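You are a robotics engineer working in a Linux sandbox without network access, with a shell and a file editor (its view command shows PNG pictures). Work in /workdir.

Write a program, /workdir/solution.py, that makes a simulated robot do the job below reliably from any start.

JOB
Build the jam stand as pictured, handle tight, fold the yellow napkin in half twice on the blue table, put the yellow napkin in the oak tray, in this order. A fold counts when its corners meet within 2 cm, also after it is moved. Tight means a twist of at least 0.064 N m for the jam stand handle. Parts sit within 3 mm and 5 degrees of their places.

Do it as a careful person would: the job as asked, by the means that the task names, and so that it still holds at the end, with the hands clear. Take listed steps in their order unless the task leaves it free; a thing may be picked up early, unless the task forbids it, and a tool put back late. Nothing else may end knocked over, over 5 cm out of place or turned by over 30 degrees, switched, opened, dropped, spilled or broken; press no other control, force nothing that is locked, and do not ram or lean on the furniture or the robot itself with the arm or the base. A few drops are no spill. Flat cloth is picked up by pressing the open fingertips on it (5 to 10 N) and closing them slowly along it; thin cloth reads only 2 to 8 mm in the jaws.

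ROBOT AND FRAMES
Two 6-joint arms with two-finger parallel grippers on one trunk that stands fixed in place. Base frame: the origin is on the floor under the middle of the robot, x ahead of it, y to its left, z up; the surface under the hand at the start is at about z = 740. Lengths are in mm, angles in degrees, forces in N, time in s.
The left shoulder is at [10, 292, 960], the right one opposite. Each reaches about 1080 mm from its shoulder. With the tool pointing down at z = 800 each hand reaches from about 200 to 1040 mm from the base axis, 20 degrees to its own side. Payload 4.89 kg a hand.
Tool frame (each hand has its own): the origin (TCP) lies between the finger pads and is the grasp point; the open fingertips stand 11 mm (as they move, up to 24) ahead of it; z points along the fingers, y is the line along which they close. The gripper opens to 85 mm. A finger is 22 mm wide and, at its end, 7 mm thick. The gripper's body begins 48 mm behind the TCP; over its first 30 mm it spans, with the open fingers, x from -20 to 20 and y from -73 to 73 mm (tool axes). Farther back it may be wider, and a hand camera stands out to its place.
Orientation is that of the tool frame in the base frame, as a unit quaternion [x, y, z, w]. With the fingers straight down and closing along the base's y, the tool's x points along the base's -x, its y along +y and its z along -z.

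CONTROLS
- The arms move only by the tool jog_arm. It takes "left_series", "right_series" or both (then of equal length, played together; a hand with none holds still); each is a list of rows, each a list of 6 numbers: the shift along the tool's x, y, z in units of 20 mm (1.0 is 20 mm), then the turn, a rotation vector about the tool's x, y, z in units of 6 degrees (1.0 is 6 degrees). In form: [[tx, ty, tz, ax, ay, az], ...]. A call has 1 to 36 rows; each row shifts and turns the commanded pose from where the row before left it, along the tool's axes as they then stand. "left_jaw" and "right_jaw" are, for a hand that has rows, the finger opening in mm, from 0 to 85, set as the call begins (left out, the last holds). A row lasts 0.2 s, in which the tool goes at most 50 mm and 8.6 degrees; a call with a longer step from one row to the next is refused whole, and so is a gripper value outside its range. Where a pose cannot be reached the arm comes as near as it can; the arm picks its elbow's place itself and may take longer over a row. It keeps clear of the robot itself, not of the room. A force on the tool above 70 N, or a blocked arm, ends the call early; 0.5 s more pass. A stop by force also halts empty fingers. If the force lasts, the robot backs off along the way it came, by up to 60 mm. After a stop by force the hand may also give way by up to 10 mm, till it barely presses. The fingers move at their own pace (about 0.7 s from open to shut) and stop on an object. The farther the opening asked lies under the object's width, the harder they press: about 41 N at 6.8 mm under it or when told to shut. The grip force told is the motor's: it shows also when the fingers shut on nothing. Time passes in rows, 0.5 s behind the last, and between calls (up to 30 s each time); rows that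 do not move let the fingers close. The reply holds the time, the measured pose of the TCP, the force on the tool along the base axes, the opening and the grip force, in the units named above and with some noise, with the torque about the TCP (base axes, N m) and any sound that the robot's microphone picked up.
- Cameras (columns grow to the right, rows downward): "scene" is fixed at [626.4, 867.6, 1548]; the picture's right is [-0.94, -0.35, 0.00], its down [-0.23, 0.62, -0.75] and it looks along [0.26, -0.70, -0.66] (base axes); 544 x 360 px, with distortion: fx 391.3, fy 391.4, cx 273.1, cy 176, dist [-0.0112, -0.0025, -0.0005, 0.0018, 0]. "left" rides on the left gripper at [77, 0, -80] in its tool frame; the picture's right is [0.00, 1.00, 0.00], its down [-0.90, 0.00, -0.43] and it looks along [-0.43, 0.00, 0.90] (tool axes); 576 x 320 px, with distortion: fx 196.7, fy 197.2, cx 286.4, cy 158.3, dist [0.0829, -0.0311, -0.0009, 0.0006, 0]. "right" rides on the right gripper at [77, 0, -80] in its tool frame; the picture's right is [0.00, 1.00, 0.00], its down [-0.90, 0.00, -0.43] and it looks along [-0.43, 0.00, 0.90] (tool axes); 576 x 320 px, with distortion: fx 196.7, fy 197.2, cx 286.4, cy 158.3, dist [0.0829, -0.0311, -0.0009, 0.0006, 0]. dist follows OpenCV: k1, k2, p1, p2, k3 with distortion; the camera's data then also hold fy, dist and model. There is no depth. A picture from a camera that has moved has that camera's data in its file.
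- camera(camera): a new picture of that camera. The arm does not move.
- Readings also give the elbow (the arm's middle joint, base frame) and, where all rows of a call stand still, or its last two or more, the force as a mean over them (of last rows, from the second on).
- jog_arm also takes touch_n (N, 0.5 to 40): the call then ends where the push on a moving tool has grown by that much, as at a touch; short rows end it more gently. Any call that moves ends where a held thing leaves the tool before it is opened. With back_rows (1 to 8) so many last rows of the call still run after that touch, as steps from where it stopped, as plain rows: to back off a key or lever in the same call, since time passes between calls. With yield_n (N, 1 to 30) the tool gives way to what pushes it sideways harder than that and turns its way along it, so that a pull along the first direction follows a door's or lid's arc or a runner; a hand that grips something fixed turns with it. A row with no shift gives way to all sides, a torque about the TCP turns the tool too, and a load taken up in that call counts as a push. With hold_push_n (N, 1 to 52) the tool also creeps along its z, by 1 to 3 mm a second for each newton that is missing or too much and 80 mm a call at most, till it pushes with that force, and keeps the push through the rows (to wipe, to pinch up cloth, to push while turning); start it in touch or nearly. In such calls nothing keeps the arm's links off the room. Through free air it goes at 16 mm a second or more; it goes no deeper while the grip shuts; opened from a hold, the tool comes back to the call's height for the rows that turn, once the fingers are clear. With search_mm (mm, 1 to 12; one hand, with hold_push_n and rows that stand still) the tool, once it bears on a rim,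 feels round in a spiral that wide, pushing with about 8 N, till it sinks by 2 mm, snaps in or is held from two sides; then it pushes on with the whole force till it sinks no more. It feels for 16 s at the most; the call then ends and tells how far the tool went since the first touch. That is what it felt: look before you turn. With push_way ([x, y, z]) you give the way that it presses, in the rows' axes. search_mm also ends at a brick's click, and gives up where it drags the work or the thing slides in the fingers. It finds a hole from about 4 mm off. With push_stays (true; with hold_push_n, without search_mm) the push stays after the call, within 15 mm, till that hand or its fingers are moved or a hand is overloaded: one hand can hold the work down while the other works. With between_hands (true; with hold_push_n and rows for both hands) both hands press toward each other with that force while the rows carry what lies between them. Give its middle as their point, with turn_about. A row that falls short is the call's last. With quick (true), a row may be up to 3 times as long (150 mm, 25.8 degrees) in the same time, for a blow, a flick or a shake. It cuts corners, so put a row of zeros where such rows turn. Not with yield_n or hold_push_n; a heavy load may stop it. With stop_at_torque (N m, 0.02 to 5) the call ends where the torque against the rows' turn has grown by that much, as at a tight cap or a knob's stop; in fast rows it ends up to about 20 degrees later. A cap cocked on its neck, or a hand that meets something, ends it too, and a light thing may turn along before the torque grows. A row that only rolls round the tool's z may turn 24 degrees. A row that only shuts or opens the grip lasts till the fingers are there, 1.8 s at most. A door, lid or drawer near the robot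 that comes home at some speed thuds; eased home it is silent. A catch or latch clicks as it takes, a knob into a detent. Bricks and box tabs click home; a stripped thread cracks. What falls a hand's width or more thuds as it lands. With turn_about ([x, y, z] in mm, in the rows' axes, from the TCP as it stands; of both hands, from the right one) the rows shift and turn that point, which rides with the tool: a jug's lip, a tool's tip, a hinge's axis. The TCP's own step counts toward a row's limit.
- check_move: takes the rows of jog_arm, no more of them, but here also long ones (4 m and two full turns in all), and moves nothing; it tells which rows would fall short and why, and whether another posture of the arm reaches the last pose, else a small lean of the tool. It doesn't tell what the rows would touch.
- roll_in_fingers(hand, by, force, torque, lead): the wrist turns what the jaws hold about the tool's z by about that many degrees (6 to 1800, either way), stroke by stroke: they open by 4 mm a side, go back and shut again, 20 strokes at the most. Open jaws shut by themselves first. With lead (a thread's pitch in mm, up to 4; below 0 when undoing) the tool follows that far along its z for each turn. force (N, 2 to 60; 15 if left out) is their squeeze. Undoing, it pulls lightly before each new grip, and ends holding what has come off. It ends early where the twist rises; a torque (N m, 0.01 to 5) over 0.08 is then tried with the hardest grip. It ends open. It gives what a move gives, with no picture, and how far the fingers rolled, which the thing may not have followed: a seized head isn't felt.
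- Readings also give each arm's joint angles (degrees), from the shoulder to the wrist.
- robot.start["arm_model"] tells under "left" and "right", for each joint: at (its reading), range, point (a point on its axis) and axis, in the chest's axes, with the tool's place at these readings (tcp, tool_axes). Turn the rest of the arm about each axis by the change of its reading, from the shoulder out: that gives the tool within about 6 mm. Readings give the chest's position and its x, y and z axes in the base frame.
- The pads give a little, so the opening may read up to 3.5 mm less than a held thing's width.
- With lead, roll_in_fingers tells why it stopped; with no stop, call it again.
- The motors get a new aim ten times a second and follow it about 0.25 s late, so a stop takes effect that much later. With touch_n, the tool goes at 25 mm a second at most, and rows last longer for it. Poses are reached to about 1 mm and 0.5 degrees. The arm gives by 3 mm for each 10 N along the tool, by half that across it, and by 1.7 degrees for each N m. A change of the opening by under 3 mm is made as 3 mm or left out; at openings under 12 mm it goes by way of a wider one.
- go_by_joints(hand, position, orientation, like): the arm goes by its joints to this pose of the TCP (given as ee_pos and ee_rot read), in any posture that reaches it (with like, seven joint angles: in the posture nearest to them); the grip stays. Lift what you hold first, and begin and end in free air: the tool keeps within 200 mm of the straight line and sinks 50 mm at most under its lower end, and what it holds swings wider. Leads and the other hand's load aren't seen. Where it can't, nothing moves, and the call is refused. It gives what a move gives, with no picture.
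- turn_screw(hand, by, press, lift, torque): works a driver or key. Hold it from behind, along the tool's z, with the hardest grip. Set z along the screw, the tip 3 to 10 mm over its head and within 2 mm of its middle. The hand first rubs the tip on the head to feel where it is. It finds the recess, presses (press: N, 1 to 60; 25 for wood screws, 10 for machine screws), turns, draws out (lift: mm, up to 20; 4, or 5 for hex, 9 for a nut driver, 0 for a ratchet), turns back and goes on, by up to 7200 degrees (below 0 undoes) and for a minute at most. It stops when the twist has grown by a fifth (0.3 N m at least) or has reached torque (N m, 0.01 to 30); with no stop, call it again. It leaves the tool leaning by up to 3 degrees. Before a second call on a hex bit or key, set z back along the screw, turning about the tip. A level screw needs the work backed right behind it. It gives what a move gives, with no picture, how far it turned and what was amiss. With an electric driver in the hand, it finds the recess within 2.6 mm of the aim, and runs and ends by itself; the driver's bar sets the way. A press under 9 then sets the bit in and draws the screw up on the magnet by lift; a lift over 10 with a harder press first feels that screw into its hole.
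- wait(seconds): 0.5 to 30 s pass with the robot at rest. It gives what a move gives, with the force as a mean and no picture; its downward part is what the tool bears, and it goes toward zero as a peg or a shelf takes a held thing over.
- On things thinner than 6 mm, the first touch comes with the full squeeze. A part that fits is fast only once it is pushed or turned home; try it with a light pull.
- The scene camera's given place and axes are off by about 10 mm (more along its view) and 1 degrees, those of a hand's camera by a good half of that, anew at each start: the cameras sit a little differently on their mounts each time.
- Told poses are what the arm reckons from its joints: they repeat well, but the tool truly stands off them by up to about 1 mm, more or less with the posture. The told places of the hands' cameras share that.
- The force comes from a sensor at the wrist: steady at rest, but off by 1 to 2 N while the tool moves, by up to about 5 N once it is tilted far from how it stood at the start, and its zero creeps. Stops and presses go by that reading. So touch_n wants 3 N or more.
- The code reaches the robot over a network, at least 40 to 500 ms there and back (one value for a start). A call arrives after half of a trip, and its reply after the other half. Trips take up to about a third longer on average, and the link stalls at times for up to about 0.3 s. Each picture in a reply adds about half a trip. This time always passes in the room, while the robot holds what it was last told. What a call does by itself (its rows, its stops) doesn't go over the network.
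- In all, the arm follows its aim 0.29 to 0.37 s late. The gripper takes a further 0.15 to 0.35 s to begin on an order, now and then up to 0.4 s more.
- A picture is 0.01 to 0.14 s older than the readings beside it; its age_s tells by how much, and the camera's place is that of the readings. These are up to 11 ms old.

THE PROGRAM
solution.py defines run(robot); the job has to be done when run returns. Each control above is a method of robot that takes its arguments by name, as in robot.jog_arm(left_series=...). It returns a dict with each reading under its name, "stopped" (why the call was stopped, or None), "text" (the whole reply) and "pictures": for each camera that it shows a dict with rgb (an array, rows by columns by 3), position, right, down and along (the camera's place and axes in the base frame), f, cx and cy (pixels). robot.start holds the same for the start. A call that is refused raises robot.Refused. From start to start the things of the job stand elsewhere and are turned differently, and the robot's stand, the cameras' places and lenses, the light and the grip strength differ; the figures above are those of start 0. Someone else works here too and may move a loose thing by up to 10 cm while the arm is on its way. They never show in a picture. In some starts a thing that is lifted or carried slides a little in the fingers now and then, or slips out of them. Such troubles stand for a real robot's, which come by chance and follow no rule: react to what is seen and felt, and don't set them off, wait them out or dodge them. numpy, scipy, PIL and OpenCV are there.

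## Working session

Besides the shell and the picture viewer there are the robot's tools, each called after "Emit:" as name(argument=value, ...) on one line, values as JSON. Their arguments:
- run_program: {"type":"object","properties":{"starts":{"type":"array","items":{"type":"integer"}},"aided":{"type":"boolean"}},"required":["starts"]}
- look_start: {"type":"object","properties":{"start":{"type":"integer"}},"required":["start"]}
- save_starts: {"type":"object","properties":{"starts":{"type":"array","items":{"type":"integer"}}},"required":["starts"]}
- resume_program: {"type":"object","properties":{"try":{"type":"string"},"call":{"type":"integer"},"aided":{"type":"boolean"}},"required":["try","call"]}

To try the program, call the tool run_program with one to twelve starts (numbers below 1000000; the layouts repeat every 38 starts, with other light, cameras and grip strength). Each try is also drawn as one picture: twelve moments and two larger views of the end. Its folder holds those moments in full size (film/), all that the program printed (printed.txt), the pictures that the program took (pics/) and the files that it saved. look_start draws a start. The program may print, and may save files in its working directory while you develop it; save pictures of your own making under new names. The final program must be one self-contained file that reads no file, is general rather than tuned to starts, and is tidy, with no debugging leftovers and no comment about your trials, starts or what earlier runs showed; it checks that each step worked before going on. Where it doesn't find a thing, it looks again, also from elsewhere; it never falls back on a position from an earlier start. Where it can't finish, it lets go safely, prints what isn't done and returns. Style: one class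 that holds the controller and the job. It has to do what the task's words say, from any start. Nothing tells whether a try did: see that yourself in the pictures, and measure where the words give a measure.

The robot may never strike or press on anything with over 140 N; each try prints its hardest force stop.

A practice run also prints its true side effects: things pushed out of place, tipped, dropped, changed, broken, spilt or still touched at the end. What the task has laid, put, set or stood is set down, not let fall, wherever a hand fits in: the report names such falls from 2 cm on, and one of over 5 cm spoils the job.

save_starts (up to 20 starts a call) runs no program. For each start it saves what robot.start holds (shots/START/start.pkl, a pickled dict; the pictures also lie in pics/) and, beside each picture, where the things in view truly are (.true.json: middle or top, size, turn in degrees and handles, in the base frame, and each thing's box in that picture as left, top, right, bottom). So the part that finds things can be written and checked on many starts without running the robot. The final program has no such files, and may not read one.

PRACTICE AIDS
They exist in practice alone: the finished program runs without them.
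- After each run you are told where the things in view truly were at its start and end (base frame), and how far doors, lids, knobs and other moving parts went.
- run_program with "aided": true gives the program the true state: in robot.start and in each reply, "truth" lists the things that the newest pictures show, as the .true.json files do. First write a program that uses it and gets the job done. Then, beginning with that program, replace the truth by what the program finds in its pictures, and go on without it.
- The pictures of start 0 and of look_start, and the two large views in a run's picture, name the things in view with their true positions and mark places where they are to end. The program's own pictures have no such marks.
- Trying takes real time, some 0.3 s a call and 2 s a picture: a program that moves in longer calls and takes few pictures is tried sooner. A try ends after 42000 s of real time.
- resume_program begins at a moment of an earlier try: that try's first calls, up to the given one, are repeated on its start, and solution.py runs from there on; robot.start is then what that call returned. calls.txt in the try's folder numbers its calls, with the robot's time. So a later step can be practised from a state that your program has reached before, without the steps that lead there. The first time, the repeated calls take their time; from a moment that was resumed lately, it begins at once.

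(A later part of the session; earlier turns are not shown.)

```bash
cd /workdir; cat src/c_move.py src/d_find.py
```

```text
    # ---- Moving ----

    def pose(self, hand):
        return np.array(self.reply[hand + '_ee_pos']), Rotation.from_quat(self.reply[hand + '_ee_rot']).as_matrix()

    def width(self, hand):
        return self.reply[hand + '_width']

    def wrench(self, hand):
        return np.array([self.reply[hand + '_force'], self.reply[hand + '_torque']])

    @staticmethod
    def tip(opening):
        """How far the fingertips stand ahead of the TCP."""
        return np.interp(opening, [0, 20, 40, 60, 85], [24.5, 24, 22.5, 19, 11])

    def by_tips(self, point, R, opening=0):
        """The pose that puts the middle between the fingertips at a point."""
        return np.asarray(point, float) - self.tip(opening) * R[:, 2], R

    def send(self, control, hands, **arguments):
        """Calls a control and notes the poses from which the next rows start: the measured ones, less the arm's give."""
        try:
            self.reply = control(**arguments)
        except self.robot.Refused as refusal:
            raise self.Hitch(str(refusal))
        pressing = self.reply['stopped'] or 'touch_n' in arguments or 'hold_push_n' in arguments
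        for hand in hands:
            p, R = self.pose(hand)
            if not pressing and np.linalg.norm((self.wrench(hand) - self.idle_wrench[hand])[0]) < 6:
                self.idle_wrench[hand] = self.wrench(hand)
            force, torque = self.wrench(hand) - self.idle_wrench[hand]
            self.aim[hand] = p - R @ (force @ R * [0.15, 0.15, 0.3]), Rotation.from_rotvec(-1.7 * torque, degrees=True).as_matrix() @ R

    def jog(self, rows, jaw, **options):
        """Plays rows. Tells whether a touch that was asked for ended them; any other stop is a hitch."""
        for hand in rows:
            if jaw is not None:
                options[hand + '_jaw'] = jaw
        for first in range(0, max(map(len, rows.values())), 36):
            series = {hand + '_series': rows[hand][first:first + 36] for hand in rows}
            self.send(self.robot.jog_arm, rows, **series, **options)
            stop = self.reply['stopped']
            if stop and 'touch_n' in options and 'changed by as much' in stop:
                return True
            if stop:
                raise self.Hitch(stop)
        return False

    def move(self, ways, jaw=None, step=40.0, pause=0, **options):
        """Moves hands together along straight lines through their lists of poses, with a pause of so many rows at each."""
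        rows, now = {hand: [] for hand in ways}, dict(self.aim)
        for poses in zip(*ways.values()):
            legs = {}
            for hand, (p, R) in zip(ways, poses):
                start, S = now[hand]
                now[hand] = np.asarray(p, float), S if R is None else R
                legs[hand] = S, now[hand][0] - start, Rotation.from_matrix(S.T @ now[hand][1]).as_rotvec(degrees=True)
            count = int(max(max(np.linalg.norm(shift) / step, np.linalg.norm(turn) / 8) for _, shift, turn in legs.values())) + 1
            for hand, (S, shift, turn) in legs.items():
                for k in range(count):
                    R = S @ Rotation.from_rotvec(turn * k / count, degrees=True).as_matrix()
                    rows[hand].append((np.r_[shift @ R / 20, turn / 6] / count).tolist())
                rows[hand] += [STILL] * pause
        if self.jog({hand: rows[hand] + [STILL] * (not pause) for hand in ways}, jaw, **options):
            return True
        for hand in ways:
            p, R = self.pose(hand)
            if np.linalg.norm(p - now[hand][0]) > 10 or askew(R, now[hand][1]) > 6:
                raise self.Hitch(f'the {hand} hand did not get to its aim')
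        return False

    def go(self, hand, p, R=None, **options):
        return self.move({hand: [(p, R)]}, **options)

    def stay(self, hands, jaw=None, rows=3, **options):
        self.jog({hand: [STILL] * rows for hand in hands}, jaw, **options)

    def joints(self, hand, p, R):
        """The six angles with which an arm takes a pose in its usual posture, or None."""
        model, joints = self.robot.start['arm_model'][hand], [0, 1, 3, 4, 5, 6]
        chest = np.array(self.robot.start['chest axes']).T
        p, R = (p - np.array(self.robot.start['chest position'])) @ chest, chest.T @ R
        home = np.array(model['at'])[joints]
        angles = home + (0, 0, 0, 0, 0, np.degrees(np.arctan2(R[0, 1] + R[1, 0], R[1, 1] - R[0, 0])))
        for _ in range(60):
            turn, shift, points, axes = np.eye(3), np.zeros(3), [], []
            for k, angle in zip(joints, angles - home):
                point, joint = np.array(model['point'][k]), spin(model['axis'][k], angle)
                points.append(turn @ point + shift)
                axes.append(turn @ unit(model['axis'][k]))
                turn, shift = turn @ joint, shift + turn @ (point - joint @ point)
            tcp, tool = turn @ model['tcp'] + shift, turn @ np.array(model['tool_axes']).T
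            error = np.r_[(p - tcp) / 200, Rotation.from_matrix(R @ tool.T).as_rotvec()]
            if abs(error).max() < 2e-3:
                return np.r_[angles[:5], wrap(angles[5], 360)]
            rates = np.vstack([np.cross(axes, tcp - points).T / 200, np.transpose(axes)])
            change = rates.T @ np.linalg.solve(rates @ rates.T + 1e-3 * np.eye(6), error)
            angles += np.degrees(change * min(1, 0.4 / abs(change).max()))
            angles[2] = max(angles[2], 2)
        return None

    def reaches(self, hand, p, R, bend=15):
        """Whether an arm can take a pose with its elbow still bent and its wrist clear of its stops."""
        angles = self.joints(hand, p, R)
        return angles is not None and angles[2] > bend and -60 < angles[3] < 268 and 20 < angles[4] < 160 and abs(angles[5]) < 168

    def room(self, poses, opening, but=None):
        """For each pose, the least gap between the hand, with what it holds, and the things on the table."""
        half = opening / 2
        balls = [(0, side * y, z, radius) for side in (1, -1) for y, z, radius in
                 ((half + 2, self.tip(opening) - 9, 10), (half + 9, -8, 12), (half + 12, -30, 15), (half / 2 + 32, -55, 20))]
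        balls = np.array(balls + [(0, 0, -68, 20), (0, 0, -100, 42), (0, 0, -135, 45), (0, 0, -190, 45), (80, 0, -95, 30)])
        if self.held:
            corners = np.vstack(self.held_bodies(np.zeros(3), np.eye(3)))[::3]
            balls = np.vstack([balls, np.c_[corners, np.zeros(len(corners))]])
        posts = [(0, 0, 0, 0)]
        for name, place in self.things():
            if but is None or apart(place, but) > 8:
                for body in SHAPES[name].bodies:
                    low, high = body.min(0), body.max(0)
                    radius = (high - low)[:2].min() / 2
                    posts += [np.r_[shifted(place, np.r_[at, high[2]])[:3], radius]
                              for at in np.linspace(low[:2] + radius, high[:2] - radius, 5)]
        posts = np.array(posts)
        gaps = np.array([p + balls[:, :3] @ R.T for p, R in poses])[:, :, None] - posts[:, :3]
        aside = np.maximum(np.linalg.norm(gaps[..., :2], axis=3) - posts[:, 3], 0)
        return (np.hypot(aside, np.maximum(gaps[..., 2], 0)) - balls[:, 3, None]).min((1, 2))

    def drawn_in(self, hand, p, R, bend):
        """A position, or a nearer one if that is beyond the arm's reach."""
        return next((p - (back, 0, 0) for back in range(0, 120, 12) if self.reaches(hand, p - (back, 0, 0), R, bend)), p)

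    def raised(self, hand, p, R, z):
        return p if p[2] >= z else self.drawn_in(hand, np.r_[p[:2], z], R, 10)

    def route(self, p, R, opening):
        """The lowest way of the right hand to a pose that passes everything: up, across by a slight detour or none, and down."""
        start, S = self.aim['right']
        roll, last = self.reply['right_joint angles'][6], self.joints('right', p, R)
        turns = [S, rz(last[0] - (roll + last[5]) / 2) @ DOWN, R] if last is not None and abs(last[5] - roll) > 140 else [S, R]
        blend = Slerp(np.linspace(0, 1, len(turns)), Rotation.from_matrix(turns))(np.linspace(0, 1, 26)).as_matrix()
        last_gap = np.clip(self.room([(p, R)], opening)[0] - 3, 5, 20)
        for z in np.arange(min(start[2], p[2], 1000), 1020, 12):
            a, b = self.raised('right', start, S, z), self.raised('right', p, R, z)
            halfway = self.drawn_in('right', (a + b) / 2, blend[13], 10 + askew(S, R) / 8)
            for detour in (0, 0.25, -0.25, 0.45, -0.45) if self.held else (0,):
                middle = halfway + detour * np.cross(UP, b - a)
                way = np.linspace([a, middle], [middle, b], 13, axis=1).reshape(-1, 3)
                gaps = np.minimum(last_gap + np.linalg.norm(way - p, axis=1) / 4, 20)
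                if ((self.room(zip(way, blend), opening) > gaps).all()
                        and (not detour or (middle[:2] > (660, -540)).all() and self.reaches('right', middle, blend[13]))):
                    return [(a, S), (middle, blend[13]), (b, R), (p, R)]
        return [(a, S), (halfway, blend[13]), (b, R), (p, R)]

    def travel(self, p, R, jaw=None):
        way = self.route(p, R, max(self.width('right'), jaw or 0))
        self.move({'right': way}, jaw, *((30, 2) if self.held else (40, 1)))

    def overlook(self, hand, point, distance, roll=0):
        """A pose whose camera has a point in the middle of the part of its picture that the fingers leave free."""
        for lean in range(-8, 40, 4):
            R = rx(roll) @ ry(-lean) @ DOWN
            p = np.asarray(point[:3], float) - R @ (CAMERA + distance * ry(-8)[:, 2])
            if self.reaches(hand, p, R, 25):
                break
        return p, R

    def park(self, hand):
        return [(np.array([580, SIDE[hand] * 330, 1040]), DOWN)]

    # ---- Knowing where things are ----

    def calibrate(self, hand):
        """Finds how a hand's camera truly sits, from six views of the napkin's check."""
        side, other = SIDE[hand], HANDS[hand == 'left']
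        self.move({other: self.park(other), hand: [((740, side * 60, 1000), DOWN)]}, jaw=85)
        for _ in range(3):
            views = [self.look(hand)]
            napkin = self.cloth(views, (830, 0))
            if napkin is None:
                self.go(hand, self.aim[hand][0] + (0, side * 150, 0))
                continue
            for offset, yaw, pitch in (((-115, 30, 120), 0, -25), ((-45, 70, 130), 75, -10), ((-85, 90, 180), 75, 15),
                                       ((-105, 50, 120), 0, 15), ((-75, 10, 140), -75, 25)):
                self.go(hand, napkin.centre + np.multiply(offset, (1, side, 1)), rz(-side * yaw) @ ry(pitch) @ DOWN)
                views.append(self.look(hand))
            self.go(hand, napkin.centre + (-95, side * 60, 260), DOWN)
            error = self.solve_mounting(views, napkin.centre)
            if error is not None:
                self.mounting[hand] = error
                return views
        raise self.Hitch(f'the {hand} camera could not be calibrated on the napkin')

    def things(self):
        """Shapes and places of all parts that are known to be on the table."""
        return [thing for name, places in self.loose.items() for place in places
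                for thing in [(name, place)] + self.riding(name, place)]

    def riding(self, name, place):
        return [(rider, shifted(place, offset)) for rider, offset in self.riders.get(name, ())]

    def lacking(self, part):
        """How many parts of a kind are neither known to be in a seat nor to be loose on the table."""
        seated = [name for riders in self.riders.values() for name, _ in riders]
        return PARTS[part] - seated.count(part) - sum(len(self.loose[form]) for form in FORMS[part])

    def held_bodies(self, p, R):
        return [p + (self.held.foot + body @ self.held.axes.T) @ R.T for body in SHAPES[self.held.name].bodies]

    def refine(self, view, name, guess, **options):
        """Fits a thing in a view, minding whatever may stand in front of it."""
        level = guess[2] + SHAPES[name].level
        others = [(other, place) for other, places in self.loose.items() if other != name for place in places]
        others += [rider for other, place in others + [(name, guess)] for rider in self.riding(other, place)]
        hidden = [body for other, place in others if other != name or apart(place, guess) > 12
                  for body in self.placed(SHAPES[other].bodies, place) if body[:, 2].max() > level + 8]
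        if self.held:
            hidden += self.held_bodies(*self.pose('right'))
        guesses = [guess]
        if name.startswith('lying'):
            guesses = [shifted(guess, (slide, 0, 0)) + (0, 0, 0, turn) for turn in (0, 180) for slide in (0, -8, 8)]
        elif name == 'spoon':
            guesses = [guess + (0, 0, 0, turn) for turn in range(0, 360, 45)]
        place, sight, match = max((self.fit(view, name, start, hidden, **options) for start in guesses), key=lambda found: found[2])
        if name in ('lying marmalade', 'lying raspberry'):
            place[3] += 180 * self.foot_first(view, name, place)
        place[3] = wrap(place[3], SHAPES[name].period or 360)
        return place, sight, match

    def foot_first(self, view, name, place):
        """Whether a lying pot is the other way round: the empty glass above its jam shows by a faint tint."""
        this, other = (self.cover(view, self.placed(SHAPES[name].bodies, place + (0, 0, 0, turn))) & view.free for turn in (0, 180))
        tints = [np.median(np.r_[view.contrasts['tint'][end], 0]) for end in (this & ~other, other & ~this)]
        return tints[1] > tints[0]

    def search(self, view, name, centre, reach):
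        """The things of a shape that a view shows clearly: how clearly, the shape and the place."""
        found, least = [], 0.55 if name == 'base' and self.riders['base'] else 1
        for guess, score in self.candidates(view, name, np.asarray(centre), reach):
            place, sight, match = self.refine(view, name, guess)
            if sight > 0.5 * least and match > 0.6 and score * match > 0.45 * least:
                found.append((score * match, name, place))
        return sorted(found, key=lambda thing: -thing[0])

    def note_seated(self, view, carrier, seat):
        """Counts a part as being in a seat of the base or the block if a view shows it there."""
        name, due = seat[0], shifted(self.loose[carrier][0], seat[1])
        place, sight, match = self.refine(view, name, due, play=(10, 10, 0, 10))
        clear, near = (0.42, 6) if name in ('handle', 'spoon') else (0.68, 4.5)
        if sight > 0.3 and match > clear and apart(place, due) < near:
            self.riders[carrier].append(seat)

    def find_more(self, view, part, centre):
        """Looks for what is lacking of a kind of part, in its seats and then on the table."""
        for carrier, seats in SEATS.items():
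            for seat in seats:
                if seat[0] == part and self.lacking(part) and self.loose[carrier] and seat not in self.riders[carrier]:
                    self.note_seated(view, carrier, seat)
        found = [thing for form in FORMS[part] if self.lacking(part) for thing in self.search(view, form, centre, 290)]
        for _, form, place in sorted(found, key=lambda thing: -thing[0]):
            if self.lacking(part) and all(part not in other or apart(place, at) > 35 for other, at in self.things()):
                self.loose[form].append(place)

    def survey(self, first):
        """Looks over the parts, from one lookout after another, until each is found where it now is."""
        for x, y in LOOKOUTS[first:] + LOOKOUTS[:first]:
            self.travel(*self.overlook('right', (x, y, TABLE), 360), jaw=85)
            view = self.look('right')
            for name, places in self.loose.items():
                fits = [(old,) + self.refine(view, name, old) for old in places]
                places[:] = [old if sight < 0.5 else new for old, new, sight, match in fits if sight < 0.3 or match > 0.55]
            for part in filter(self.lacking, PARTS):
                self.find_more(view, part, (x + 60, y))
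            if not any(map(self.lacking, PARTS)):
                return
        raise self.Hitch('not found: ' + ', '.join(filter(self.lacking, PARTS)))

    def confirm(self, name, index=0, view=None):
        """Takes a close look at a loose thing just before acting on it."""
        old = self.loose[name][index]
        place, sight, match = self.refine(view or self.look('right'), name, old)
        if sight < 0.08 or match < 0.5:
            raise self.Hitch(f'the {name} is no longer where it was')
        if name == 'base' and apart(place, old) < 4:
            place = old + wrap(place - old, 180) * sight / (sight + 0.5)
        self.loose[name][index] = place
        return place


    def stance(self, carrier, offset):
        """Looks straight down on the spoon in a hole: the slant that it has, and the angle by which its bowl is turned."""
        due = shifted(self.loose[carrier][0], offset)
        poses = [(due[:3] + 226 * UP - rz(due[3] + yaw) @ DOWN @ CAMERA, rz(due[3] + yaw) @ DOWN) for yaw in (0, 45, 90)]
        self.travel(*next((pose for pose in poses if self.reaches('right', *pose)), poses[-1]), jaw=85)
        view = self.look('right')
        due = shifted(self.confirm(carrier, view=view), offset)
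        place = self.bowl(view, due, 'glow' if carrier == 'base' else 'tint')
        turned, lean = wrap(place[3] - due[3], 180), np.degrees(apart(place, due) / SHAPES['spoon'].level)
        return spin(np.cross(UP, (place - due)[:3]), lean) if lean > 2.4 else np.eye(3), turned * (abs(turned) > 3.5)
```

```bash
cd /workdir; cat src/e_stand.py
```

```text
    # ---- Taking and setting parts ----

    def grip(self, name, foot, axes, width, source):
        """Shuts the right hand on a part and notes how the part sits in it."""
        self.stay(['right'], jaw=max(width - 11, 0))
        if abs(self.width('right') - width) > 3:
            raise self.Hitch(f'the {name} is not in the jaws')
        p, R = self.pose('right')
        self.held = SimpleNamespace(name=name, foot=(foot - p) @ R * (1, 0, 1), axes=R.T @ axes,
                                    width=width, source=source, taken=(p, R))
        if source != 'block':
            self.loose[source].sort(key=lambda place: apart(place, p))
            del self.loose[source][0]

    def check_held(self):
        if abs(self.width('right') - self.held.width) > 3.5:
            raise self.Hitch(f'the {self.held.name} has slipped out')

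    def release(self):
        """Opens the right hand and draws it back from the part."""
        held, self.held = self.held, None
        self.stay(['right'], jaw=held.width + 14)
        p, R = self.aim['right']
        self.go('right', p - 60 * (R[:, 2] if R[2, 2] > -0.8 else -UP), step=20)

    def take_standing(self, name, yaws, source, offset=(0, 0, 0), slant=np.eye(3)):
        """Takes a standing part from above, with whichever of the yaws leaves the hand most room."""
        height, opening, width = GRIPS[name]
        index = int(np.argmin([place[0] for place in self.loose[source]]))
        before = shifted(self.loose[source][index], offset)
        grip = before[:3] + height * slant[:, 2]
        for lean in range(0, 40, 3):
            tool = ry(-lean) @ DOWN
            choices = [slant @ rz(yaw) for yaw in yaws
                       if self.reaches('right', np.r_[grip[:2], max(960, grip[2] + 150)], slant @ rz(yaw) @ tool, 8)]
            if choices:
                break
        else:
            raise self.Hitch(f'the {name} is out of reach')
        room = self.room([(grip, axes @ tool) for axes in choices], opening, but=before)
        axes = choices[np.argmax(np.minimum(room, 14) - np.arange(len(choices)) / 10)]
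        self.travel(grip + 60 * UP, axes @ tool, jaw=opening)
        place = shifted(self.confirm(source, index), offset)
        axes = rz(wrap(place[3] - before[3], 180)) @ axes
        self.come_down(place[:3] + (height + lean / 6) * axes[:, 2], axes @ tool, opening)
        self.grip(name, place[:3], axes, width, source)
        self.go('right', self.aim['right'][0] + 22 * axes[:, 2], step=8)

    def come_down(self, p, R, opening):
        """Lowers the open right hand round a standing part."""
        if self.move({'right': [(p + 52 * UP, R), (p, R)]}, opening, step=5, touch_n=6):
            raise self.Hitch('the fingers met something on their way down')

    def lying_grip(self, name, place):
        """The best way to take a lying part. It is direct if the part can be stood up in that grip."""
        part, plans = LYING[name], []
        along = rz(place[3]) @ ry(-part.slope)[:, 0]
        point = place[:3] + part.height * UP + (part.grip - part.middle) * along
        for roll in range(-44, 45, 2):
            down = spin(along, roll) @ unit(along * along[2] - UP)
            axes = np.c_[down, np.cross(along, down), along]
            for pitch, flip in [(part.pitch, 0)] + [(pitch, flip) for pitch in (63, 76, 90, 104, 117) for flip in (0, 180)]:
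                R, direct = axes @ ry(-pitch) @ DOWN @ rz(flip), (pitch, flip) == (part.pitch, 0)
                cost = abs(roll) + (40 * (abs(roll) > 26) if direct else 22 + abs(pitch - 90) / 3 + askew(R, self.aim['right'][1]) / 20)
                plans.append(SimpleNamespace(point=point, R=R, axes=axes, roll=roll, direct=direct, cost=cost))
        room = np.min([self.room([(point - back * plan.R[:, 2], plan.R) for plan in plans], part.width + 11, but=place)
                       for back in (15, 55, 95)], 0)
        for k in np.argsort([plan.cost for plan in plans] + 8 * np.maximum(4 - room, 0)):
            if all(self.reaches('right', point - back * plans[k].R[:, 2], plans[k].R, 12) for back in (15, 95)):
                return plans[k]
        raise self.Hitch(f'the {name} is out of reach')

    def take_lying(self, name):
        """Takes a lying part so that it can be stood up. Where that can't be done as it lies,
        lays it down anew, nearer by and across the arm, and tells so by returning False."""
        source, part = 'lying ' + name, LYING[name]
        plan = self.lying_grip(name, self.loose[source][0])
        for _ in range(3):
            self.travel(plan.point - 95 * plan.R[:, 2], plan.R, jaw=max(60, part.width + 20))
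            plan = self.lying_grip(name, self.confirm(source))
            if askew(plan.R, self.aim['right'][1]) < 25:
                break
        else:
            raise self.Hitch(f'the {name} does not lie still')
        point, R, axes = plan.point, plan.R, plan.axes
        self.move({'right': [(point - 85 * R[:, 2], R), (point - (40 + part.width / 2) * R[:, 2], R)]},
                  jaw=1.1 * part.width + 10, step=15)
        self.go('right', point - 8 * R[:, 2], R, step=2.5, touch_n=4)
        if abs(plan.roll) > 14:
            self.stay(['right'], jaw=part.width + 4)
            self.go('right', point - 8 * R[:, 2], R, step=2, touch_n=3)
        p, R = self.pose('right')
        x, z = np.linalg.solve(np.array([UP, axes[:, 2]]) @ R[:, ::2], [point[2] - p[2], (point - p) @ axes[:, 2]])
        if z > self.tip(part.width) + 2:
            raise self.Hitch(f'the fingers did not get round the {name}')
        turn = wrap(-90 - self.loose[source][0][3], 360)
        self.grip(name, p + R @ (x, 0, z) - part.grip * axes[:, 2], R @ plan.R.T @ axes, part.width, source)
        self.go('right', p - 50 * R[:, 2], R, step=15)
        if not plan.direct:
            self.put_aside([rz(turn + more) @ R for more in (0, -30, 30, -60, 60, -90, 90, 180)])
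        return plan.direct

    def put_aside(self, turns):
        """Sets the held part down where the table is free, with the hand in the first of some turns that will do."""
        spots = []
        for rank, R in enumerate(turns):
            z = TABLE - np.vstack(self.held_bodies(np.zeros(3), R))[:, 2].min()
            next_grip = R @ self.held.axes @ ry(-LYING[self.held.name].pitch) @ DOWN
            points = np.mgrid[740:1010:20, -540:-200:25, z:z + 1].reshape(3, -1).T
            rooms = np.min([self.room([(p, S) for p in points], self.held.width + 14) for S in (R, next_grip)], 0)
            spots += [(min(room, 22) - apart(p, self.aim['right'][0]) / 25 - 6 * rank, p, R, next_grip) for p, room in zip(points, rooms)]
        p, R = next(((p, R) for _, p, R, S in sorted(spots, key=lambda spot: -spot[0])
                     if self.reaches('right', p + 40 * UP, R) and self.reaches('right', p - 60 * S[:, 2] - (25, 0, 0), S)), self.held.taken)
        self.travel(p + 25 * UP, R)
        if self.touch_down(p, R, 18, 10) > 8:
            raise self.Hitch(f'the {self.held.name} does not come down on its foot')
        self.release()

    def holding_at(self, place, yaw):
        """The pose of the right hand that stands the held part upright at a place."""
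        R = rz(yaw) @ self.held.axes.T
        return place[:3] - R @ self.held.foot, R

    def bring(self, offset, yaw, hover):
        """Carries the held part to above its seat, looks at the base again and gives the pose that seats it."""
        self.check_held()
        for _ in range(2):
            base = self.loose['base'][0]
            p, R = self.holding_at(shifted(base, offset), base[3] + yaw)
            self.travel(p + hover, R)
            self.check_held()
            try:
                base = self.confirm('base')
                return self.holding_at(shifted(base, offset), base[3] + yaw)
            except self.Hitch:
                self.find_base_again()
        raise self.Hitch('the base does not stay in its place')

    def find_base_again(self):
        """Looks for the base from higher up, with the held part out of the way."""
        old = self.loose['base'][0]
        p, R = self.aim['right']
        self.go('right', self.raised('right', p, R, 1000))
        for shift in ((110, 0), (110, -100), (110, 100), (190, 0)):
            self.travel(np.r_[old[:2] + shift, 1020], DOWN)
            found = self.search(self.look('right'), 'base', old, 150)
            if found:
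                self.loose['base'] = [found[0][2]]
                return
        raise self.Hitch('the base is not found')

    def touch_down(self, p, R, above, below):
        """Lowers the right hand past a pose until it bears on something. Tells how far above the pose that is."""
        start = self.aim['right'][0]
        self.move({'right': [(np.r_[start[:2], max(start[2], p[2] + above)], None), (p + above * UP, R)]}, step=12)
        self.go('right', p - below * UP, R, step=2, touch_n=5)
        self.check_held()
        return self.pose('right')[0][2] - p[2]

    @staticmethod
    def likeliest(pokes, depth):
        """Where a seat most likely is, from the spots at which a part came down and the heights at which it stopped.

        A part drops in within less than a millimetre of its seat's middle, and dips a little within about two.
        """
        spots = np.mgrid[-8:8.1:0.2, -8:8.1:0.2].transpose(1, 2, 0)
        belief, rim = (1 + (spots ** 2).sum(2) / 5) ** -2.5, max(0.9 * depth, pokes[:, 2].max())
        for poke in pokes:
            off = np.linalg.norm(spots - poke[:2], axis=2)
            enters, dips = (1 / (1 + np.exp((off - reach) / blur)) for reach, blur in ((0.7, 0.12), (1.9, 0.35)))
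            if poke[2] < rim - 0.78 * depth:
                belief *= enters + 0.001
            else:
                belief *= (1 - 0.95 * enters) * (dips + 0.02 if poke[2] < rim - 1 else 1 - 0.75 * dips)
        return spots.reshape(-1, 2)[gaussian_filter(belief, 2.5).argmax()]

    def seat(self, p, R):
        """Lowers the held part into its seat, feeling round for that as long as it lands on the rim."""
        depth, foot = DEPTHS[self.held.name], p + R @ self.held.foot
        spot, above, pokes = np.zeros(2), depth + 8, np.zeros((0, 3))
        for _ in range(18):
            height = self.touch_down(p + np.r_[spot, 0], R, above, 8)
            at, S = self.pose('right')
            slid = height - pokes[:, 2].max(initial=-depth)
            if slid > 2.5 and height - slid > 0.8 * depth and len(pokes) > 1:
                pokes[:, 2] += slid
            pokes = np.vstack([pokes, np.r_[(at + S @ self.held.foot - foot)[:2], height]])
            if height < max(0.45 * depth, pokes[:, 2].max() - 0.78 * depth):
                return
            spot = self.likeliest(pokes, depth)
            above = max(pokes[:, 2].max() + 2.5, pokes[:, 2].min() + depth * (pokes[:, 2].min() < 0.75 * depth) + 1.5)
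        raise self.Hitch(f'the {self.held.name} does not go into its seat')

    def put_back(self):
        """Sets down what the right hand still holds, where it was taken."""
        if self.held and abs(self.width('right') - self.held.width) < 3.5:
            p, R = self.held.taken
            self.travel(p + 30 * UP, R)
            if self.held.source == 'block':
                self.seat(p, R)
            else:
                self.touch_down(p, R, 22, 6)
            self.release()

    def withdraw(self, hand):
        """Lets go of whatever a hand touches, and takes it up and away."""
        self.stay([hand], jaw=min(self.width(hand) + 14, 85))
        p, R = self.aim[hand]
        p = p - 40 * R[:, 2] + 10 * UP
        with suppress(self.Hitch):
            self.move({hand: [(p, R), (self.raised(hand, p, R, 1000), R)]}, step=25)
        p, R = self.park(hand)[0]
        self.send(self.robot.go_by_joints, [hand], hand=hand, position=p.tolist(),
                  orientation=Rotation.from_matrix(R).as_quat().tolist(), like=list(self.robot.start[hand + '_joint angles']))

    def recover(self):
        """Frees both hands after a hitch and forgets where the loose parts were."""
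        with suppress(self.Hitch):
            self.put_back()
        self.held = None
        for hand in HANDS:
            if np.linalg.norm(self.aim[hand][0] - self.park(hand)[0][0]) > 10:
                with suppress(self.Hitch):
                    self.withdraw(hand)
        self.loose = {form: [] for form in self.loose}

    # ---- The jam stand ----

    def stand_handle(self):
        """Stands the handle on the start of the stud's thread."""
        if self.take_lying('handle'):
            p, R = self.bring((0, 0, BASE_TOP + THREAD), 5 - self.loose['base'][0][3], (-12, 0, 32))
            error = self.touch_down(p + (0, 14, -THREAD), R, 14, 12)
            self.seat(p + error * UP, R)
            self.release()
            self.riders['base'].append(SEATS['base'][0])

    def tighten_handle(self):
        """Screws the handle down by its knob while the left hand holds the base."""
        base = self.loose['base'][0]
        self.travel(base[:3] + 215 * UP, rz(30) @ DOWN, jaw=85)
        base = self.confirm('base')
        R = rz(-55) @ ry(-40) @ DOWN @ rz(-90)
        spot = shifted(base, (0, 50, RECESS_FLOOR))[:3]
        self.move({'left': [((600, 60, 980), rz(20) @ DOWN), self.by_tips(spot + 90 * UP - 50 * R[:, 2], R),
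                            self.by_tips(spot + 22 * UP, R)]}, jaw=0)
        self.go('left', *self.by_tips(spot - 5 * UP, R), step=3, touch_n=4)
        self.stay(['left'], hold_push_n=12, push_stays=True, push_way=(-UP @ R).tolist())
        self.go('right', base[:3] + (BASE_TOP + THREAD + KNOB_AT - 3) * UP, jaw=45, step=20)
        self.stay(['right'], jaw=25)
        if self.width('right') < 26:
            self.riders['base'].clear()
            raise self.Hitch('the handle is not standing on its stud')
        for _ in range(2):
            self.send(self.robot.roll_in_fingers, ['right'], hand='right', by=1440, force=15, torque=0.1, lead=1.0)
            if self.reply['stopped']:
                break
        if 'rose to the torque' not in (self.reply['stopped'] or ''):
            raise self.Hitch('the handle does not get tight')
        self.tight = True
        self.go('right', self.aim['right'][0] + 60 * UP, jaw=50, step=20)
        p = self.aim['left'][0]
        self.move({'left': [(p + 40 * UP, R), (p + 90 * UP - 50 * R[:, 2], R), ((600, 60, 980), rz(20) @ DOWN)] + self.park('left')})

    def fit_part(self, name, offset):
        """Takes a pot, a lid or a spoon and sets it into its seat. A pot that has fallen over is only stood up."""
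        if name == 'spoon' and self.riders['block']:
            yaw, rider = 0, min(self.riders['block'])
            slant, turned = self.stance('block', rider[1])
            self.take_standing(name, [self.loose['block'][0][3] + turned], 'block', rider[1], slant)
            self.riders['block'].remove(rider)
        elif name == 'spoon':
            yaw = -self.loose['base'][0][3]
            if offset[0] > 0:
                raise self.Hitch('a fallen spoon can not be brought into the far hole')
            if not self.take_lying(name):
                return
        elif self.loose[name]:
            yaw = -90 * np.sign(offset[1])
            self.take_standing(name, yaw / 6 * np.array([3, 4, 2, 5, 1, 6, 0, -1, -2, -3, -4, -5, -6]), name)
        else:
            if self.take_lying(name):
                self.put_aside([rz(yaw) @ self.held.axes.T for yaw in (0, -25, 25)])
            return
        self.seat(*self.bring(offset, yaw, (DEPTHS[name] + 22) * UP))
        self.release()
        if name == 'spoon':
            self.straighten_spoon(offset)
        self.note_seated(self.look('right'), 'base', (name, offset))

    def straighten_spoon(self, offset):
        """Turns a seated spoon in its hole until its bowl is in line with the base."""
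        height, opening, width = GRIPS['spoon']
        for _ in range(3):
            off = self.stance('base', offset)[1]
            if not 0 < abs(off) < 34:
                return
            due = shifted(self.loose['base'][0], offset)
            grip, turned = due[:3] + height * UP, rz(due[3] + np.clip(off, -28, 28)) @ DOWN
            self.travel(grip + 60 * UP, turned, jaw=opening)
            self.come_down(grip, turned, opening)
            self.stay(['right'], jaw=width - 4)
            self.go('right', grip, rz(-off) @ turned)
            self.stay(['right'], jaw=opening)
            self.go('right', grip + 60 * UP, step=20)

    def build_stand(self):
        """Looks at the parts and does the next step of the leaflet, until every part is seen in its seat."""
        self.calibrate('right')
        hitches = 0
        for _ in range(32):
            try:
                self.survey(first=max(hitches - 1, 0))
                empty = [seat for seat in SEATS['base'] if seat not in self.riders['base']]
                if not empty:
                    return
                if empty[0][0] == 'handle':
                    self.stand_handle()
                elif not self.tight:
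                    self.tighten_handle()
                else:
                    self.fit_part(*empty[0])
                hitches = 0
            except self.Hitch:
                hitches += 1
                if hitches == len(LOOKOUTS):
                    raise
                self.recover()
        raise self.Hitch('its parts do not come together')
```

```bash
cd /workdir; cat src/f_napkin.py src/g_run.py src/z_end.py; cat dev/build.sh dev/probe.py; cat dev/v29.py; cat dev/h.py
```

```text
    # ---- The napkin ----

    def find_table_edge(self, views):
        """The x of the table's near edge, from the views that were taken above the table."""
        points = self.grid((600, self.napkin.centre[1]), 150, TABLE, 0.5)[:, ::20]
        edges = []
        for view in views:
            blue, seen = self.sample(view, view.colours['table'], points)
            rise = gaussian_filter1d(blue, 4, axis=0, order=1)
            found = [points[i, j, 0] for j, i in enumerate(rise[:450].argmax(0))
                     if seen[max(i - 12, 0):i + 12, j].all() and rise[i, j] > 0.05]
            if len(found) > 8 and view.eye[0] > np.median(found) + 10:
                edges.append(np.median(found))
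        if not edges:
            raise self.Hitch('the edge of the table is not found')
        return np.median(edges)

    def look_at_napkin(self, hand, centre, z=TABLE + 2):
        """The folded napkin, seen from above; from a second place too if it is not all in sight."""
        views = []
        for shift, distance in (((0, 0, 0), 300), ((60, 40 * SIDE[hand], 0), 330)):
            self.go(hand, *self.overlook(hand, np.r_[centre[:2], TABLE] + shift, distance), jaw=85)
            views.append(self.look(hand))
            napkin = self.cloth(views, centre, z)
            if napkin is not None and napkin.whole:
                break
        if napkin is None:
            raise self.Hitch('the napkin is not found')
        return napkin

    def hems(self, napkin, point, yaw):
        """How far from a point the napkin's right and left hem are, along a line that is turned by yaw from y."""
        along, across = ((napkin.points - point[:2]) @ rz(yaw)[:2, :2]).T if napkin else np.zeros((2, 0))
        near = across[abs(along) < 10]
        if len(near) < 200:
            raise self.Hitch('the napkin is not where it should be')
        low, high = np.percentile(near, [2, 98])
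        return low - (high - low) / 48, high + (high - low) / 48

    def pinch_up(self, points, turns):
        """Pinches flat cloth with each hand: gathers it while pressing on it, then shuts on it firmly."""
        hands = HANDS
        for force in (8, 10, 10):
            self.move({hand: [self.by_tips(points[hand] + height * UP, turns[hand], PINCH) for height in (70, 4)]
                       for hand in hands}, jaw=PINCH, step=30)
            self.stay(hands, rows=4, hold_push_n=force)
            self.stay(hands, jaw=7, rows=4, hold_push_n=force)
            self.stay(hands, jaw=0, rows=2)
            self.move({hand: [self.by_tips(points[hand] + 16 * UP, turns[hand])] for hand in hands}, step=8)
            hands = [hand for hand in hands if self.width(hand) < 0.8]
            if not hands:
                return
        raise self.Hitch('the napkin can not be pinched up')

    def take_at_edge(self, y, R, least):
        """Shuts the left hand, from below and above, on all the layers that hang over the table's edge.

        The lower finger first feels for the side of the table, so that it can come up close beside it.
        """
        def lower_tip(x, z):
            return self.by_tips(np.array([x, y, TABLE + z]) + 31 * np.sign(R[2, 1]) * R[:, 1], R, 62)

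        rim = self.table_edge - 11 * abs(R[0, 0])
        self.move({'left': [lower_tip(rim - 57, 18), lower_tip(rim - 42, -23), lower_tip(rim - 5, -23)]}, jaw=62, step=30)
        if self.go('left', *lower_tip(rim + 5, -23), step=1.5, touch_n=3):
            rim = (self.pose('left')[0] - lower_tip(0, -23)[0])[0]
        for gap in (EDGE_GAP, 1):
            self.move({'left': [lower_tip(rim - gap, -23), lower_tip(rim - gap, -14)]})
            self.go('left', *self.by_tips((rim - gap, y, TABLE + 3), R), jaw=0, step=4)
            self.stay(['left'], rows=1)
            if self.width('left') >= least:
                return
            self.stay(['left'], jaw=30)
            self.move({'left': [lower_tip(rim - 57, 18), lower_tip(rim - 42, -23)]}, jaw=62, step=30)
        raise self.Hitch('the corners of the napkin are not all in the jaws')

    def fold_once(self):
        """Lifts the napkin by its middle line and lays it down doubled, its corners just over the table's edge."""
        views = self.calibrate('left')
        self.napkin = self.cloth(views, self.aim['left'][0])
        self.table_edge = self.find_table_edge(views)
        turns = {hand: rz(-SIDE[hand] * 90) @ DOWN for hand in HANDS}

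        def both(x, y, z, yaw=0, tilt=0):
            return {hand: self.by_tips((x, y, TABLE + z) + SIDE[hand] * half * rz(yaw)[:, 1], rz(yaw) @ ry(tilt) @ turns[hand])
                    for hand in HANDS}

        for _ in range(3):
            napkin, half = self.napkin, self.napkin.size[1] / 2 - INSET
            self.move({hand: [both(*napkin.centre[:2], 190, napkin.yaw)[hand]] for hand in HANDS}, jaw=85)
            views = [self.look(hand) for hand in HANDS]
            self.napkin = self.cloth(views, napkin.centre)
            if self.napkin is None:
                raise self.Hitch('the napkin is not found')
            if apart(self.napkin.centre, napkin.centre) < 8:
                break
        centre, yaw, edge, hang = self.napkin.centre, self.napkin.yaw, self.table_edge, napkin.size[0] / 2 - GATHER
        left, right = (self.hems(self.cloth([view], centre), centre, yaw)[side] for view, side in zip(views, (1, 0)))
        (x, y, _), half = centre + (left + right) / 2 * rz(yaw)[:, 1], (left - right) / 2 - PINCH_INSET
        self.pinch_up({hand: np.array([x, y, TABLE]) + SIDE[hand] * half * rz(yaw)[:, 1] for hand in HANDS},
                      {hand: rz(yaw) @ turns[hand] for hand in HANDS})
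        crest = edge - OVERHANG + hang
        for way, step in (([(x, y, hang + 25, yaw), (edge - 27, y, hang + 25)], 25),
                          ([(edge - 27, y, hang - 66), (edge + 23, y, hang - 81, 0, 7), (crest - 76, y, 44, 0, 20),
                            (crest, y, 9, 0, 25)], 15)):
            self.move({hand: [both(*stop)[hand] for stop in way] for hand in HANDS}, step=step)
            if min(map(self.width, HANDS)) < 0.8:
                raise self.Hitch('the napkin has slipped out')
        self.crest = np.array([[crest, y - half], [crest, y + half]])
        self.stay(['left'], jaw=25)
        p, R = self.aim['left']
        self.move({'left': [(p - 25 * R[:, 2] + 10 * UP, R), (p + 90 * UP, R)]}, step=30)
        self.napkin = self.look_at_napkin('left', (edge + 80, y + 60))
        if self.napkin.size.min() > 0.62 * napkin.size[0]:
            raise self.Hitch('the napkin does not lie doubled')

    def fold_again(self):
        """Turns the right half over onto the left: the left hand leads its corners, the right hand its crease."""
        right, left = self.hems(self.napkin, (self.table_edge + 16, 0), 0)
        start, span, width = right + INSET, left - right - 2 * INSET + 4, self.crest[1, 1] - self.crest[0, 1] - 2
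        level, upright = ry(-70) @ rz(-90) @ DOWN, rz(90) @ DOWN
        self.move({'left': [((640, right + 280, 880), ry(-30) @ rz(-60) @ DOWN),
                            ((560, right + 210, 830), ry(-60) @ rz(-90) @ DOWN)]}, jaw=62)
        self.take_at_edge(start, level, 0.8)
        ways = {hand: [] for hand in HANDS}
        for k in range(1, 17):
            angle = 180 * k / 16
            done, bulge = k / 32 + (1 - np.cos(np.radians(angle))) / 4, np.sin(np.radians(angle))
            z = TABLE + min(200 * np.sqrt(done * (1 - done)) if done < 0.5 else 100, 0.6 * (1 - done) * span)
            ways['left'].append(self.by_tips((self.table_edge - 2 + 2 * done, start + span * done, z + 3 + 11 * done), level @ rz(-angle)))
            ways['right'].append(self.by_tips(np.r_[self.crest[0] + (-10 * min(1, k / 3) - 17 * bulge, width * done), z + 9 + 14 * bulge],
                                              spin((1, -1, 0), 12 * done) @ ry(25 * max(0, 1 - k / 5)) @ rz(-angle) @ upright))
        self.move(ways, step=20)
        for hand, opening, way in (('left', 14, ((-35, 0, 0), (-50, 0, 60))), ('right', 22, ((0, 0, 30), (-40, -60, 100)))):
            self.stay([hand], jaw=opening)
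            self.move({hand: [(self.aim[hand][0] + shift, None) for shift in way]}, step=15)
        self.napkin = self.look_at_napkin('right', (self.table_edge + 80, left - 110))
        if self.napkin.size.max() > 0.65 * (left - right):
            raise self.Hitch('the napkin does not lie in quarters')

    def find_tray(self):
        """The tray as the right hand sees it from the side, where it is out of the left hand's way."""
        for x, y, roll in ((850, 400, 42), (950, 400, 42), (750, 400, 42), (850, 300, 32)):
            self.go('right', *self.overlook('right', (x, y, TABLE), 560, roll), jaw=85)
            found = self.search(self.look('right'), 'tray', (x, y), 250)
            if found:
                return found[0][2]
        raise self.Hitch('the tray is not found')

    def lay_in_tray(self):
        """Takes all four corners together, draws the napkin over the rim and lays it out in the tray."""
        y = self.hems(self.napkin, (self.table_edge + 16, 0), 0)[1] - 2 - INSET
        R = self.aim['left'][1]
        self.find_tray()
        self.go('left', (530, y, 820), R, jaw=50)
        self.take_at_edge(y, R, 2.3)
        raised, start = ry(-45) @ rz(90) @ DOWN, np.array([self.table_edge - 27, y, TABLE])
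        self.move({'left': [self.by_tips(start + (0, 15, 30), raised), self.by_tips(start + (0, 60, 70), rz(-30) @ raised)]}, step=15)
        tray = self.find_tray()
        corner, way_in, yaw = shifted(tray, (66, 66, 5))[:3], rz(45 + tray[3])[:, 0], tray[3]
        lean = next((lean for lean in range(0, 45, 2) if self.reaches('left', corner + 32 * UP, ry(-lean) @ rz(yaw) @ DOWN, 38)), 45)
        R = ry(-lean) @ rz(yaw) @ DOWN
        self.move({'left': [self.by_tips(corner - back * way_in + height * UP, R)
                            for back, height in ((170, 66), (90, 30), (0, 8))]}, step=15)
        self.go('left', *self.by_tips(corner + 11 * UP, R, 14), jaw=14)
        self.stay(['left'], rows=2)
        self.move({'left': [self.by_tips(corner + shift - 30 * R[:, 2], R, 20) for shift in (11 * UP + 8 * way_in, 90 * UP)]}, step=15)
        self.move({'right': self.park('right')})
        self.napkin = self.look_at_napkin('left', tray, TABLE + 8)
        if apart(self.napkin.centre, tray) > 50 or self.napkin.size.max() > 240:
            raise self.Hitch('the napkin does not lie folded inside the tray')
        self.move({'left': self.park('left')})

    # ---- The whole job ----

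    def do(self):
        steps = {'building the jam stand': self.build_stand, 'the first fold': self.fold_once,
                 'the second fold': self.fold_again, 'laying the napkin in the tray': self.lay_in_tray}
        for done, step in enumerate(steps.values()):
            try:
                step()
            except self.Hitch as hitch:
                self.recover()
                print(f'Not done: {", ".join(list(steps)[done:])} ({hitch}).')
                return
        print('The jam stand is built, and the napkin lies folded in the tray.')

def run(robot):
    Job(robot).do()
#!/bin/bash
cd /workdir
if [ "$1" = final ]; then cat src/*.py > solution.py; else cat src/[a-y]_*.py dev/probe.py > solution.py; fi
python -m py_compile solution.py && wc -l solution.py


# ======== development probe ========
import pickle, traceback, sys, copy
np.set_printoptions(precision=1, suppress=True, linewidth=220)
LOG = open('log.txt', 'w', buffering=1)
def log(*a): print(*a, file=LOG)
NAMES = dict(base='jam stand base', block='spoon block', lid='jam pot lid', marmalade='marmalade pot', raspberry='raspberry jam pot', handle='jam stand handle', tray='napkin tray', spoon='jam spoon')
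NAMES.update({'lying ' + k: v for k, v in NAMES.items()})
def callers():
    f, out = sys._getframe(2), []
    while f:
        if f.f_code.co_name not in ('send', 'jog', 'move', 'go', 'stay', 'persist', 'do', 'run', 'build_stand', '<listcomp>', 'look') and isinstance(f.f_locals.get('self'), Job): out.append(f.f_code.co_name)
        f = f.f_back
    out = [x for i, x in enumerate(out) if i == 0 or x != out[i-1]]
    return '<'.join(out[:3])
class Probe(Job):
    n = 0; truth = []; calls = 0
    def send(self, control, hands, **a):
        self.calls += 1
        try: Job.send(self, control, hands, **a)
        except self.Hitch as e: self.calls -= 1; log('REFUSED', callers(), e); raise
        l = self.reply
        extra = [x for x in l['text'].split('\n') if not x.startswith(('left_', 'right_', 'chest', 'time_s', 'left joints', 'right joints', 'stopped'))]
        for h in hands:
            log(self.calls, h[0].upper(), l['time_s'], callers(), l[h+'_ee_pos'], 'F', l.get(h+'_mean force', l[h+'_force']), 'w', l[h+'_width'], l[h+'_gripper_force'], (l['stopped'] or '').replace('\n', ' ')[:110], extra or '')
    def look(self, hand):
        got = self.robot.camera(camera=hand); self.calls += 1; self.truth = got.get('truth') or []
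        d = dict(got['pictures'][hand]); d['reply'] = {k: v for k, v in self.reply.items() if k != 'pictures'}; d['truth'] = self.truth
        view = self.make_view(hand, got['pictures'][hand])
        d['state'] = copy.deepcopy({k: getattr(self, k) for k in ('mounting', 'blue', 'loose', 'riders', 'held', 'table_edge')})
        pickle.dump(d, open('p%03d_%s_%s.pkl' % (self.calls, hand, callers().replace('<', '-')), 'wb'))
        log(self.calls, 'LOOK', hand, callers())
        for t in self.truth:
            if t['name'] == 'yellow napkin' and self.table_edge:
                c = np.array(t['own_corners']); log('   NAP spread %.0f' % max(np.linalg.norm(a-b) for a in c for b in c), 'AD %.0f BC %.0f' % (np.linalg.norm(c[0]-c[3]), np.linalg.norm(c[1]-c[2])), c.astype(int).tolist(), t['top_z'])
        return view
    def true(self, name, place):
        T = [t for t in self.truth if t['name'] == NAMES[name]]
        if not T: return ''
        t = min(T, key=lambda t: apart(t.get('centre', t.get('top')), place))
        return 'off %s yaw %.1f z %s tilt %s' % (place[:2] - t.get('centre', t.get('top'))[:2], wrap(place[3] - t['yaw'] - 90, 90 if name == 'tray' else 180), t.get('foot_top_z'), t.get('tilt'))
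    def refine(self, view, name, guess, **o):
        r = Job.refine(self, view, name, guess, **o)
        if sys._getframe(1).f_code.co_name != 'search' and 'survey' not in callers().split('<')[0]: log('   FIT', name, r[0], 'moved', r[0] - guess, 'sight %.2f match %.2f' % r[1:], self.true(name, r[0]))
        return r
    def survey(self, **a):
        v = Job.survey(self, **a)
        for n, ps in self.loose.items():
            for p in ps: log('   AT', n, p, self.true(n, p))
        return v
    def cloth(self, *a, **k):
        r = Job.cloth(self, *a, **k); log('   CLOTH', r and (r.centre, round(r.yaw, 1), r.size, r.whole)); return r
    def solve_mounting(self, *a):
        r = Job.solve_mounting(self, *a); log('   MOUNT', r); return r
    def touch_down(self, *a, **k):
        r = Job.touch_down(self, *a, **k); log('   TOUCH %.1f' % r); return r
    def note_seated(self, view, carrier, seat):
        Job.note_seated(self, view, carrier, seat); log('   SITS', carrier, seat, seat in self.riders[carrier])
    def find_tray(self):
        r = Job.find_tray(self); log('   TRAY', r, self.true('tray', r)); return r
    def lying_grip(self, name, place):
        r = Job.lying_grip(self, name, place); log('   PLAN', name, place, r.direct, r.roll, round(r.cost)); return r
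    def recover(self):
        log('HITCH', repr(sys.exc_info()[1])); Job.recover(self)
def run(robot):
    j = Probe(robot)
    try: j.do()
    except Exception: log('FAILED', traceback.format_exc()); print(traceback.format_exc()[-600:])
    log('END', j.reply['time_s'])
from h import *
import time
for f in sorted(glob.glob('../runs/03[01]_start*/p*straighten*.pkl')):
    j=Off(); v=j.load(f); base=j.loose['base'][0]
    off=min(((s*32,0,6) for s in (1,-1)),key=lambda d:apart(shifted(base,d),v.eye))
    b,bs,bm=j.refine(v,'base',base); due=shifted(j.confirm('base',view=v) if bm>=.5 else base,off)
    T=[t for t in v.truth if t['name']=='jam spoon' and apart(t['centre'],due)<12]
    pl=j.bowl(v,due,'glow')
    print(f[8:27],'bowl',wrap(pl-due,180)[[0,1,3]],T and ('err %.1f'%wrap(pl[3]-T[0]['yaw']-90,180),T[0].get('tilt')))
"""offline harness"""
import sys, pickle, glob, numpy as np, os
sys.path.insert(0,'/workdir/dev')
np.set_printoptions(precision=2, suppress=True, linewidth=200)
src=''.join(open(f).read() for f in sorted(glob.glob('/workdir/src/[a-y]_*.py')))
exec(compile(src,'job','exec'), globals())
FIX=pickle.load(open('/workdir/dev/fix.pkl','rb'))
class _R:
    start=pickle.load(open('/workdir/shots/0/start.pkl','rb'))
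class Off(Job):
    def __init__(s): Job.__init__(s,_R)
    def load(s,f):
        d=pickle.load(open(f,'rb')); h=os.path.basename(f).split('_')[1]; s.reply=d['reply']
        for k,v in d.get('state',{}).items(): s.loose.update(v) if k=='loose' else setattr(s,k,v)
        v=s.make_view(h,d); v.truth=d.get('truth') or []; v.reply=d['reply']; return v
def job(s):
    j=Off(); j.mounting={h:FIX[s,h] for h in HANDS}; j.load(f'/workdir/runs/017_start{s}/p01_right_cal.pkl'); j.load(f'/workdir/runs/017_start{s}/p09_left_cal.pkl'); return j
NAMES = dict(base='jam stand base', block='spoon block', lid='jam pot lid', marmalade='marmalade pot', raspberry='raspberry jam pot', handle='jam stand handle', tray='napkin tray', spoon='jam spoon')
NAMES.update({'lying ' + k: v for k, v in NAMES.items()})
def true(T,k):
    out=[]
    for t in T:
        if t['name']==NAMES[k]:
            if k.startswith('lying')!=(t.get('tilt',0)>45): continue
            c=t.get('centre',t.get('top')); z=740 if k=='tray' or k.startswith('lying') else t['foot_top_z'][0]
            out.append(np.r_[c[:2],z,t['yaw']+90])
    return out
def draw(j,v,items,scale=3):
    im=cv2.resize(v.rgb.astype(np.uint8),None,fx=scale,fy=scale,interpolation=cv2.INTER_CUBIC)
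    for n,p in items:
        for u in j.project(v,j.outline(v,j.placed(SHAPES[n].bodies,p))[0]): cv2.circle(im,tuple(int(x) for x in (u+.5)*scale),1,(0,255,0),-1)
    cs,_=cv2.findContours(np.uint8(~v.free),0,1); cv2.drawContours(im,[c*scale for c in cs],-1,(255,0,255),1)
    return im
```

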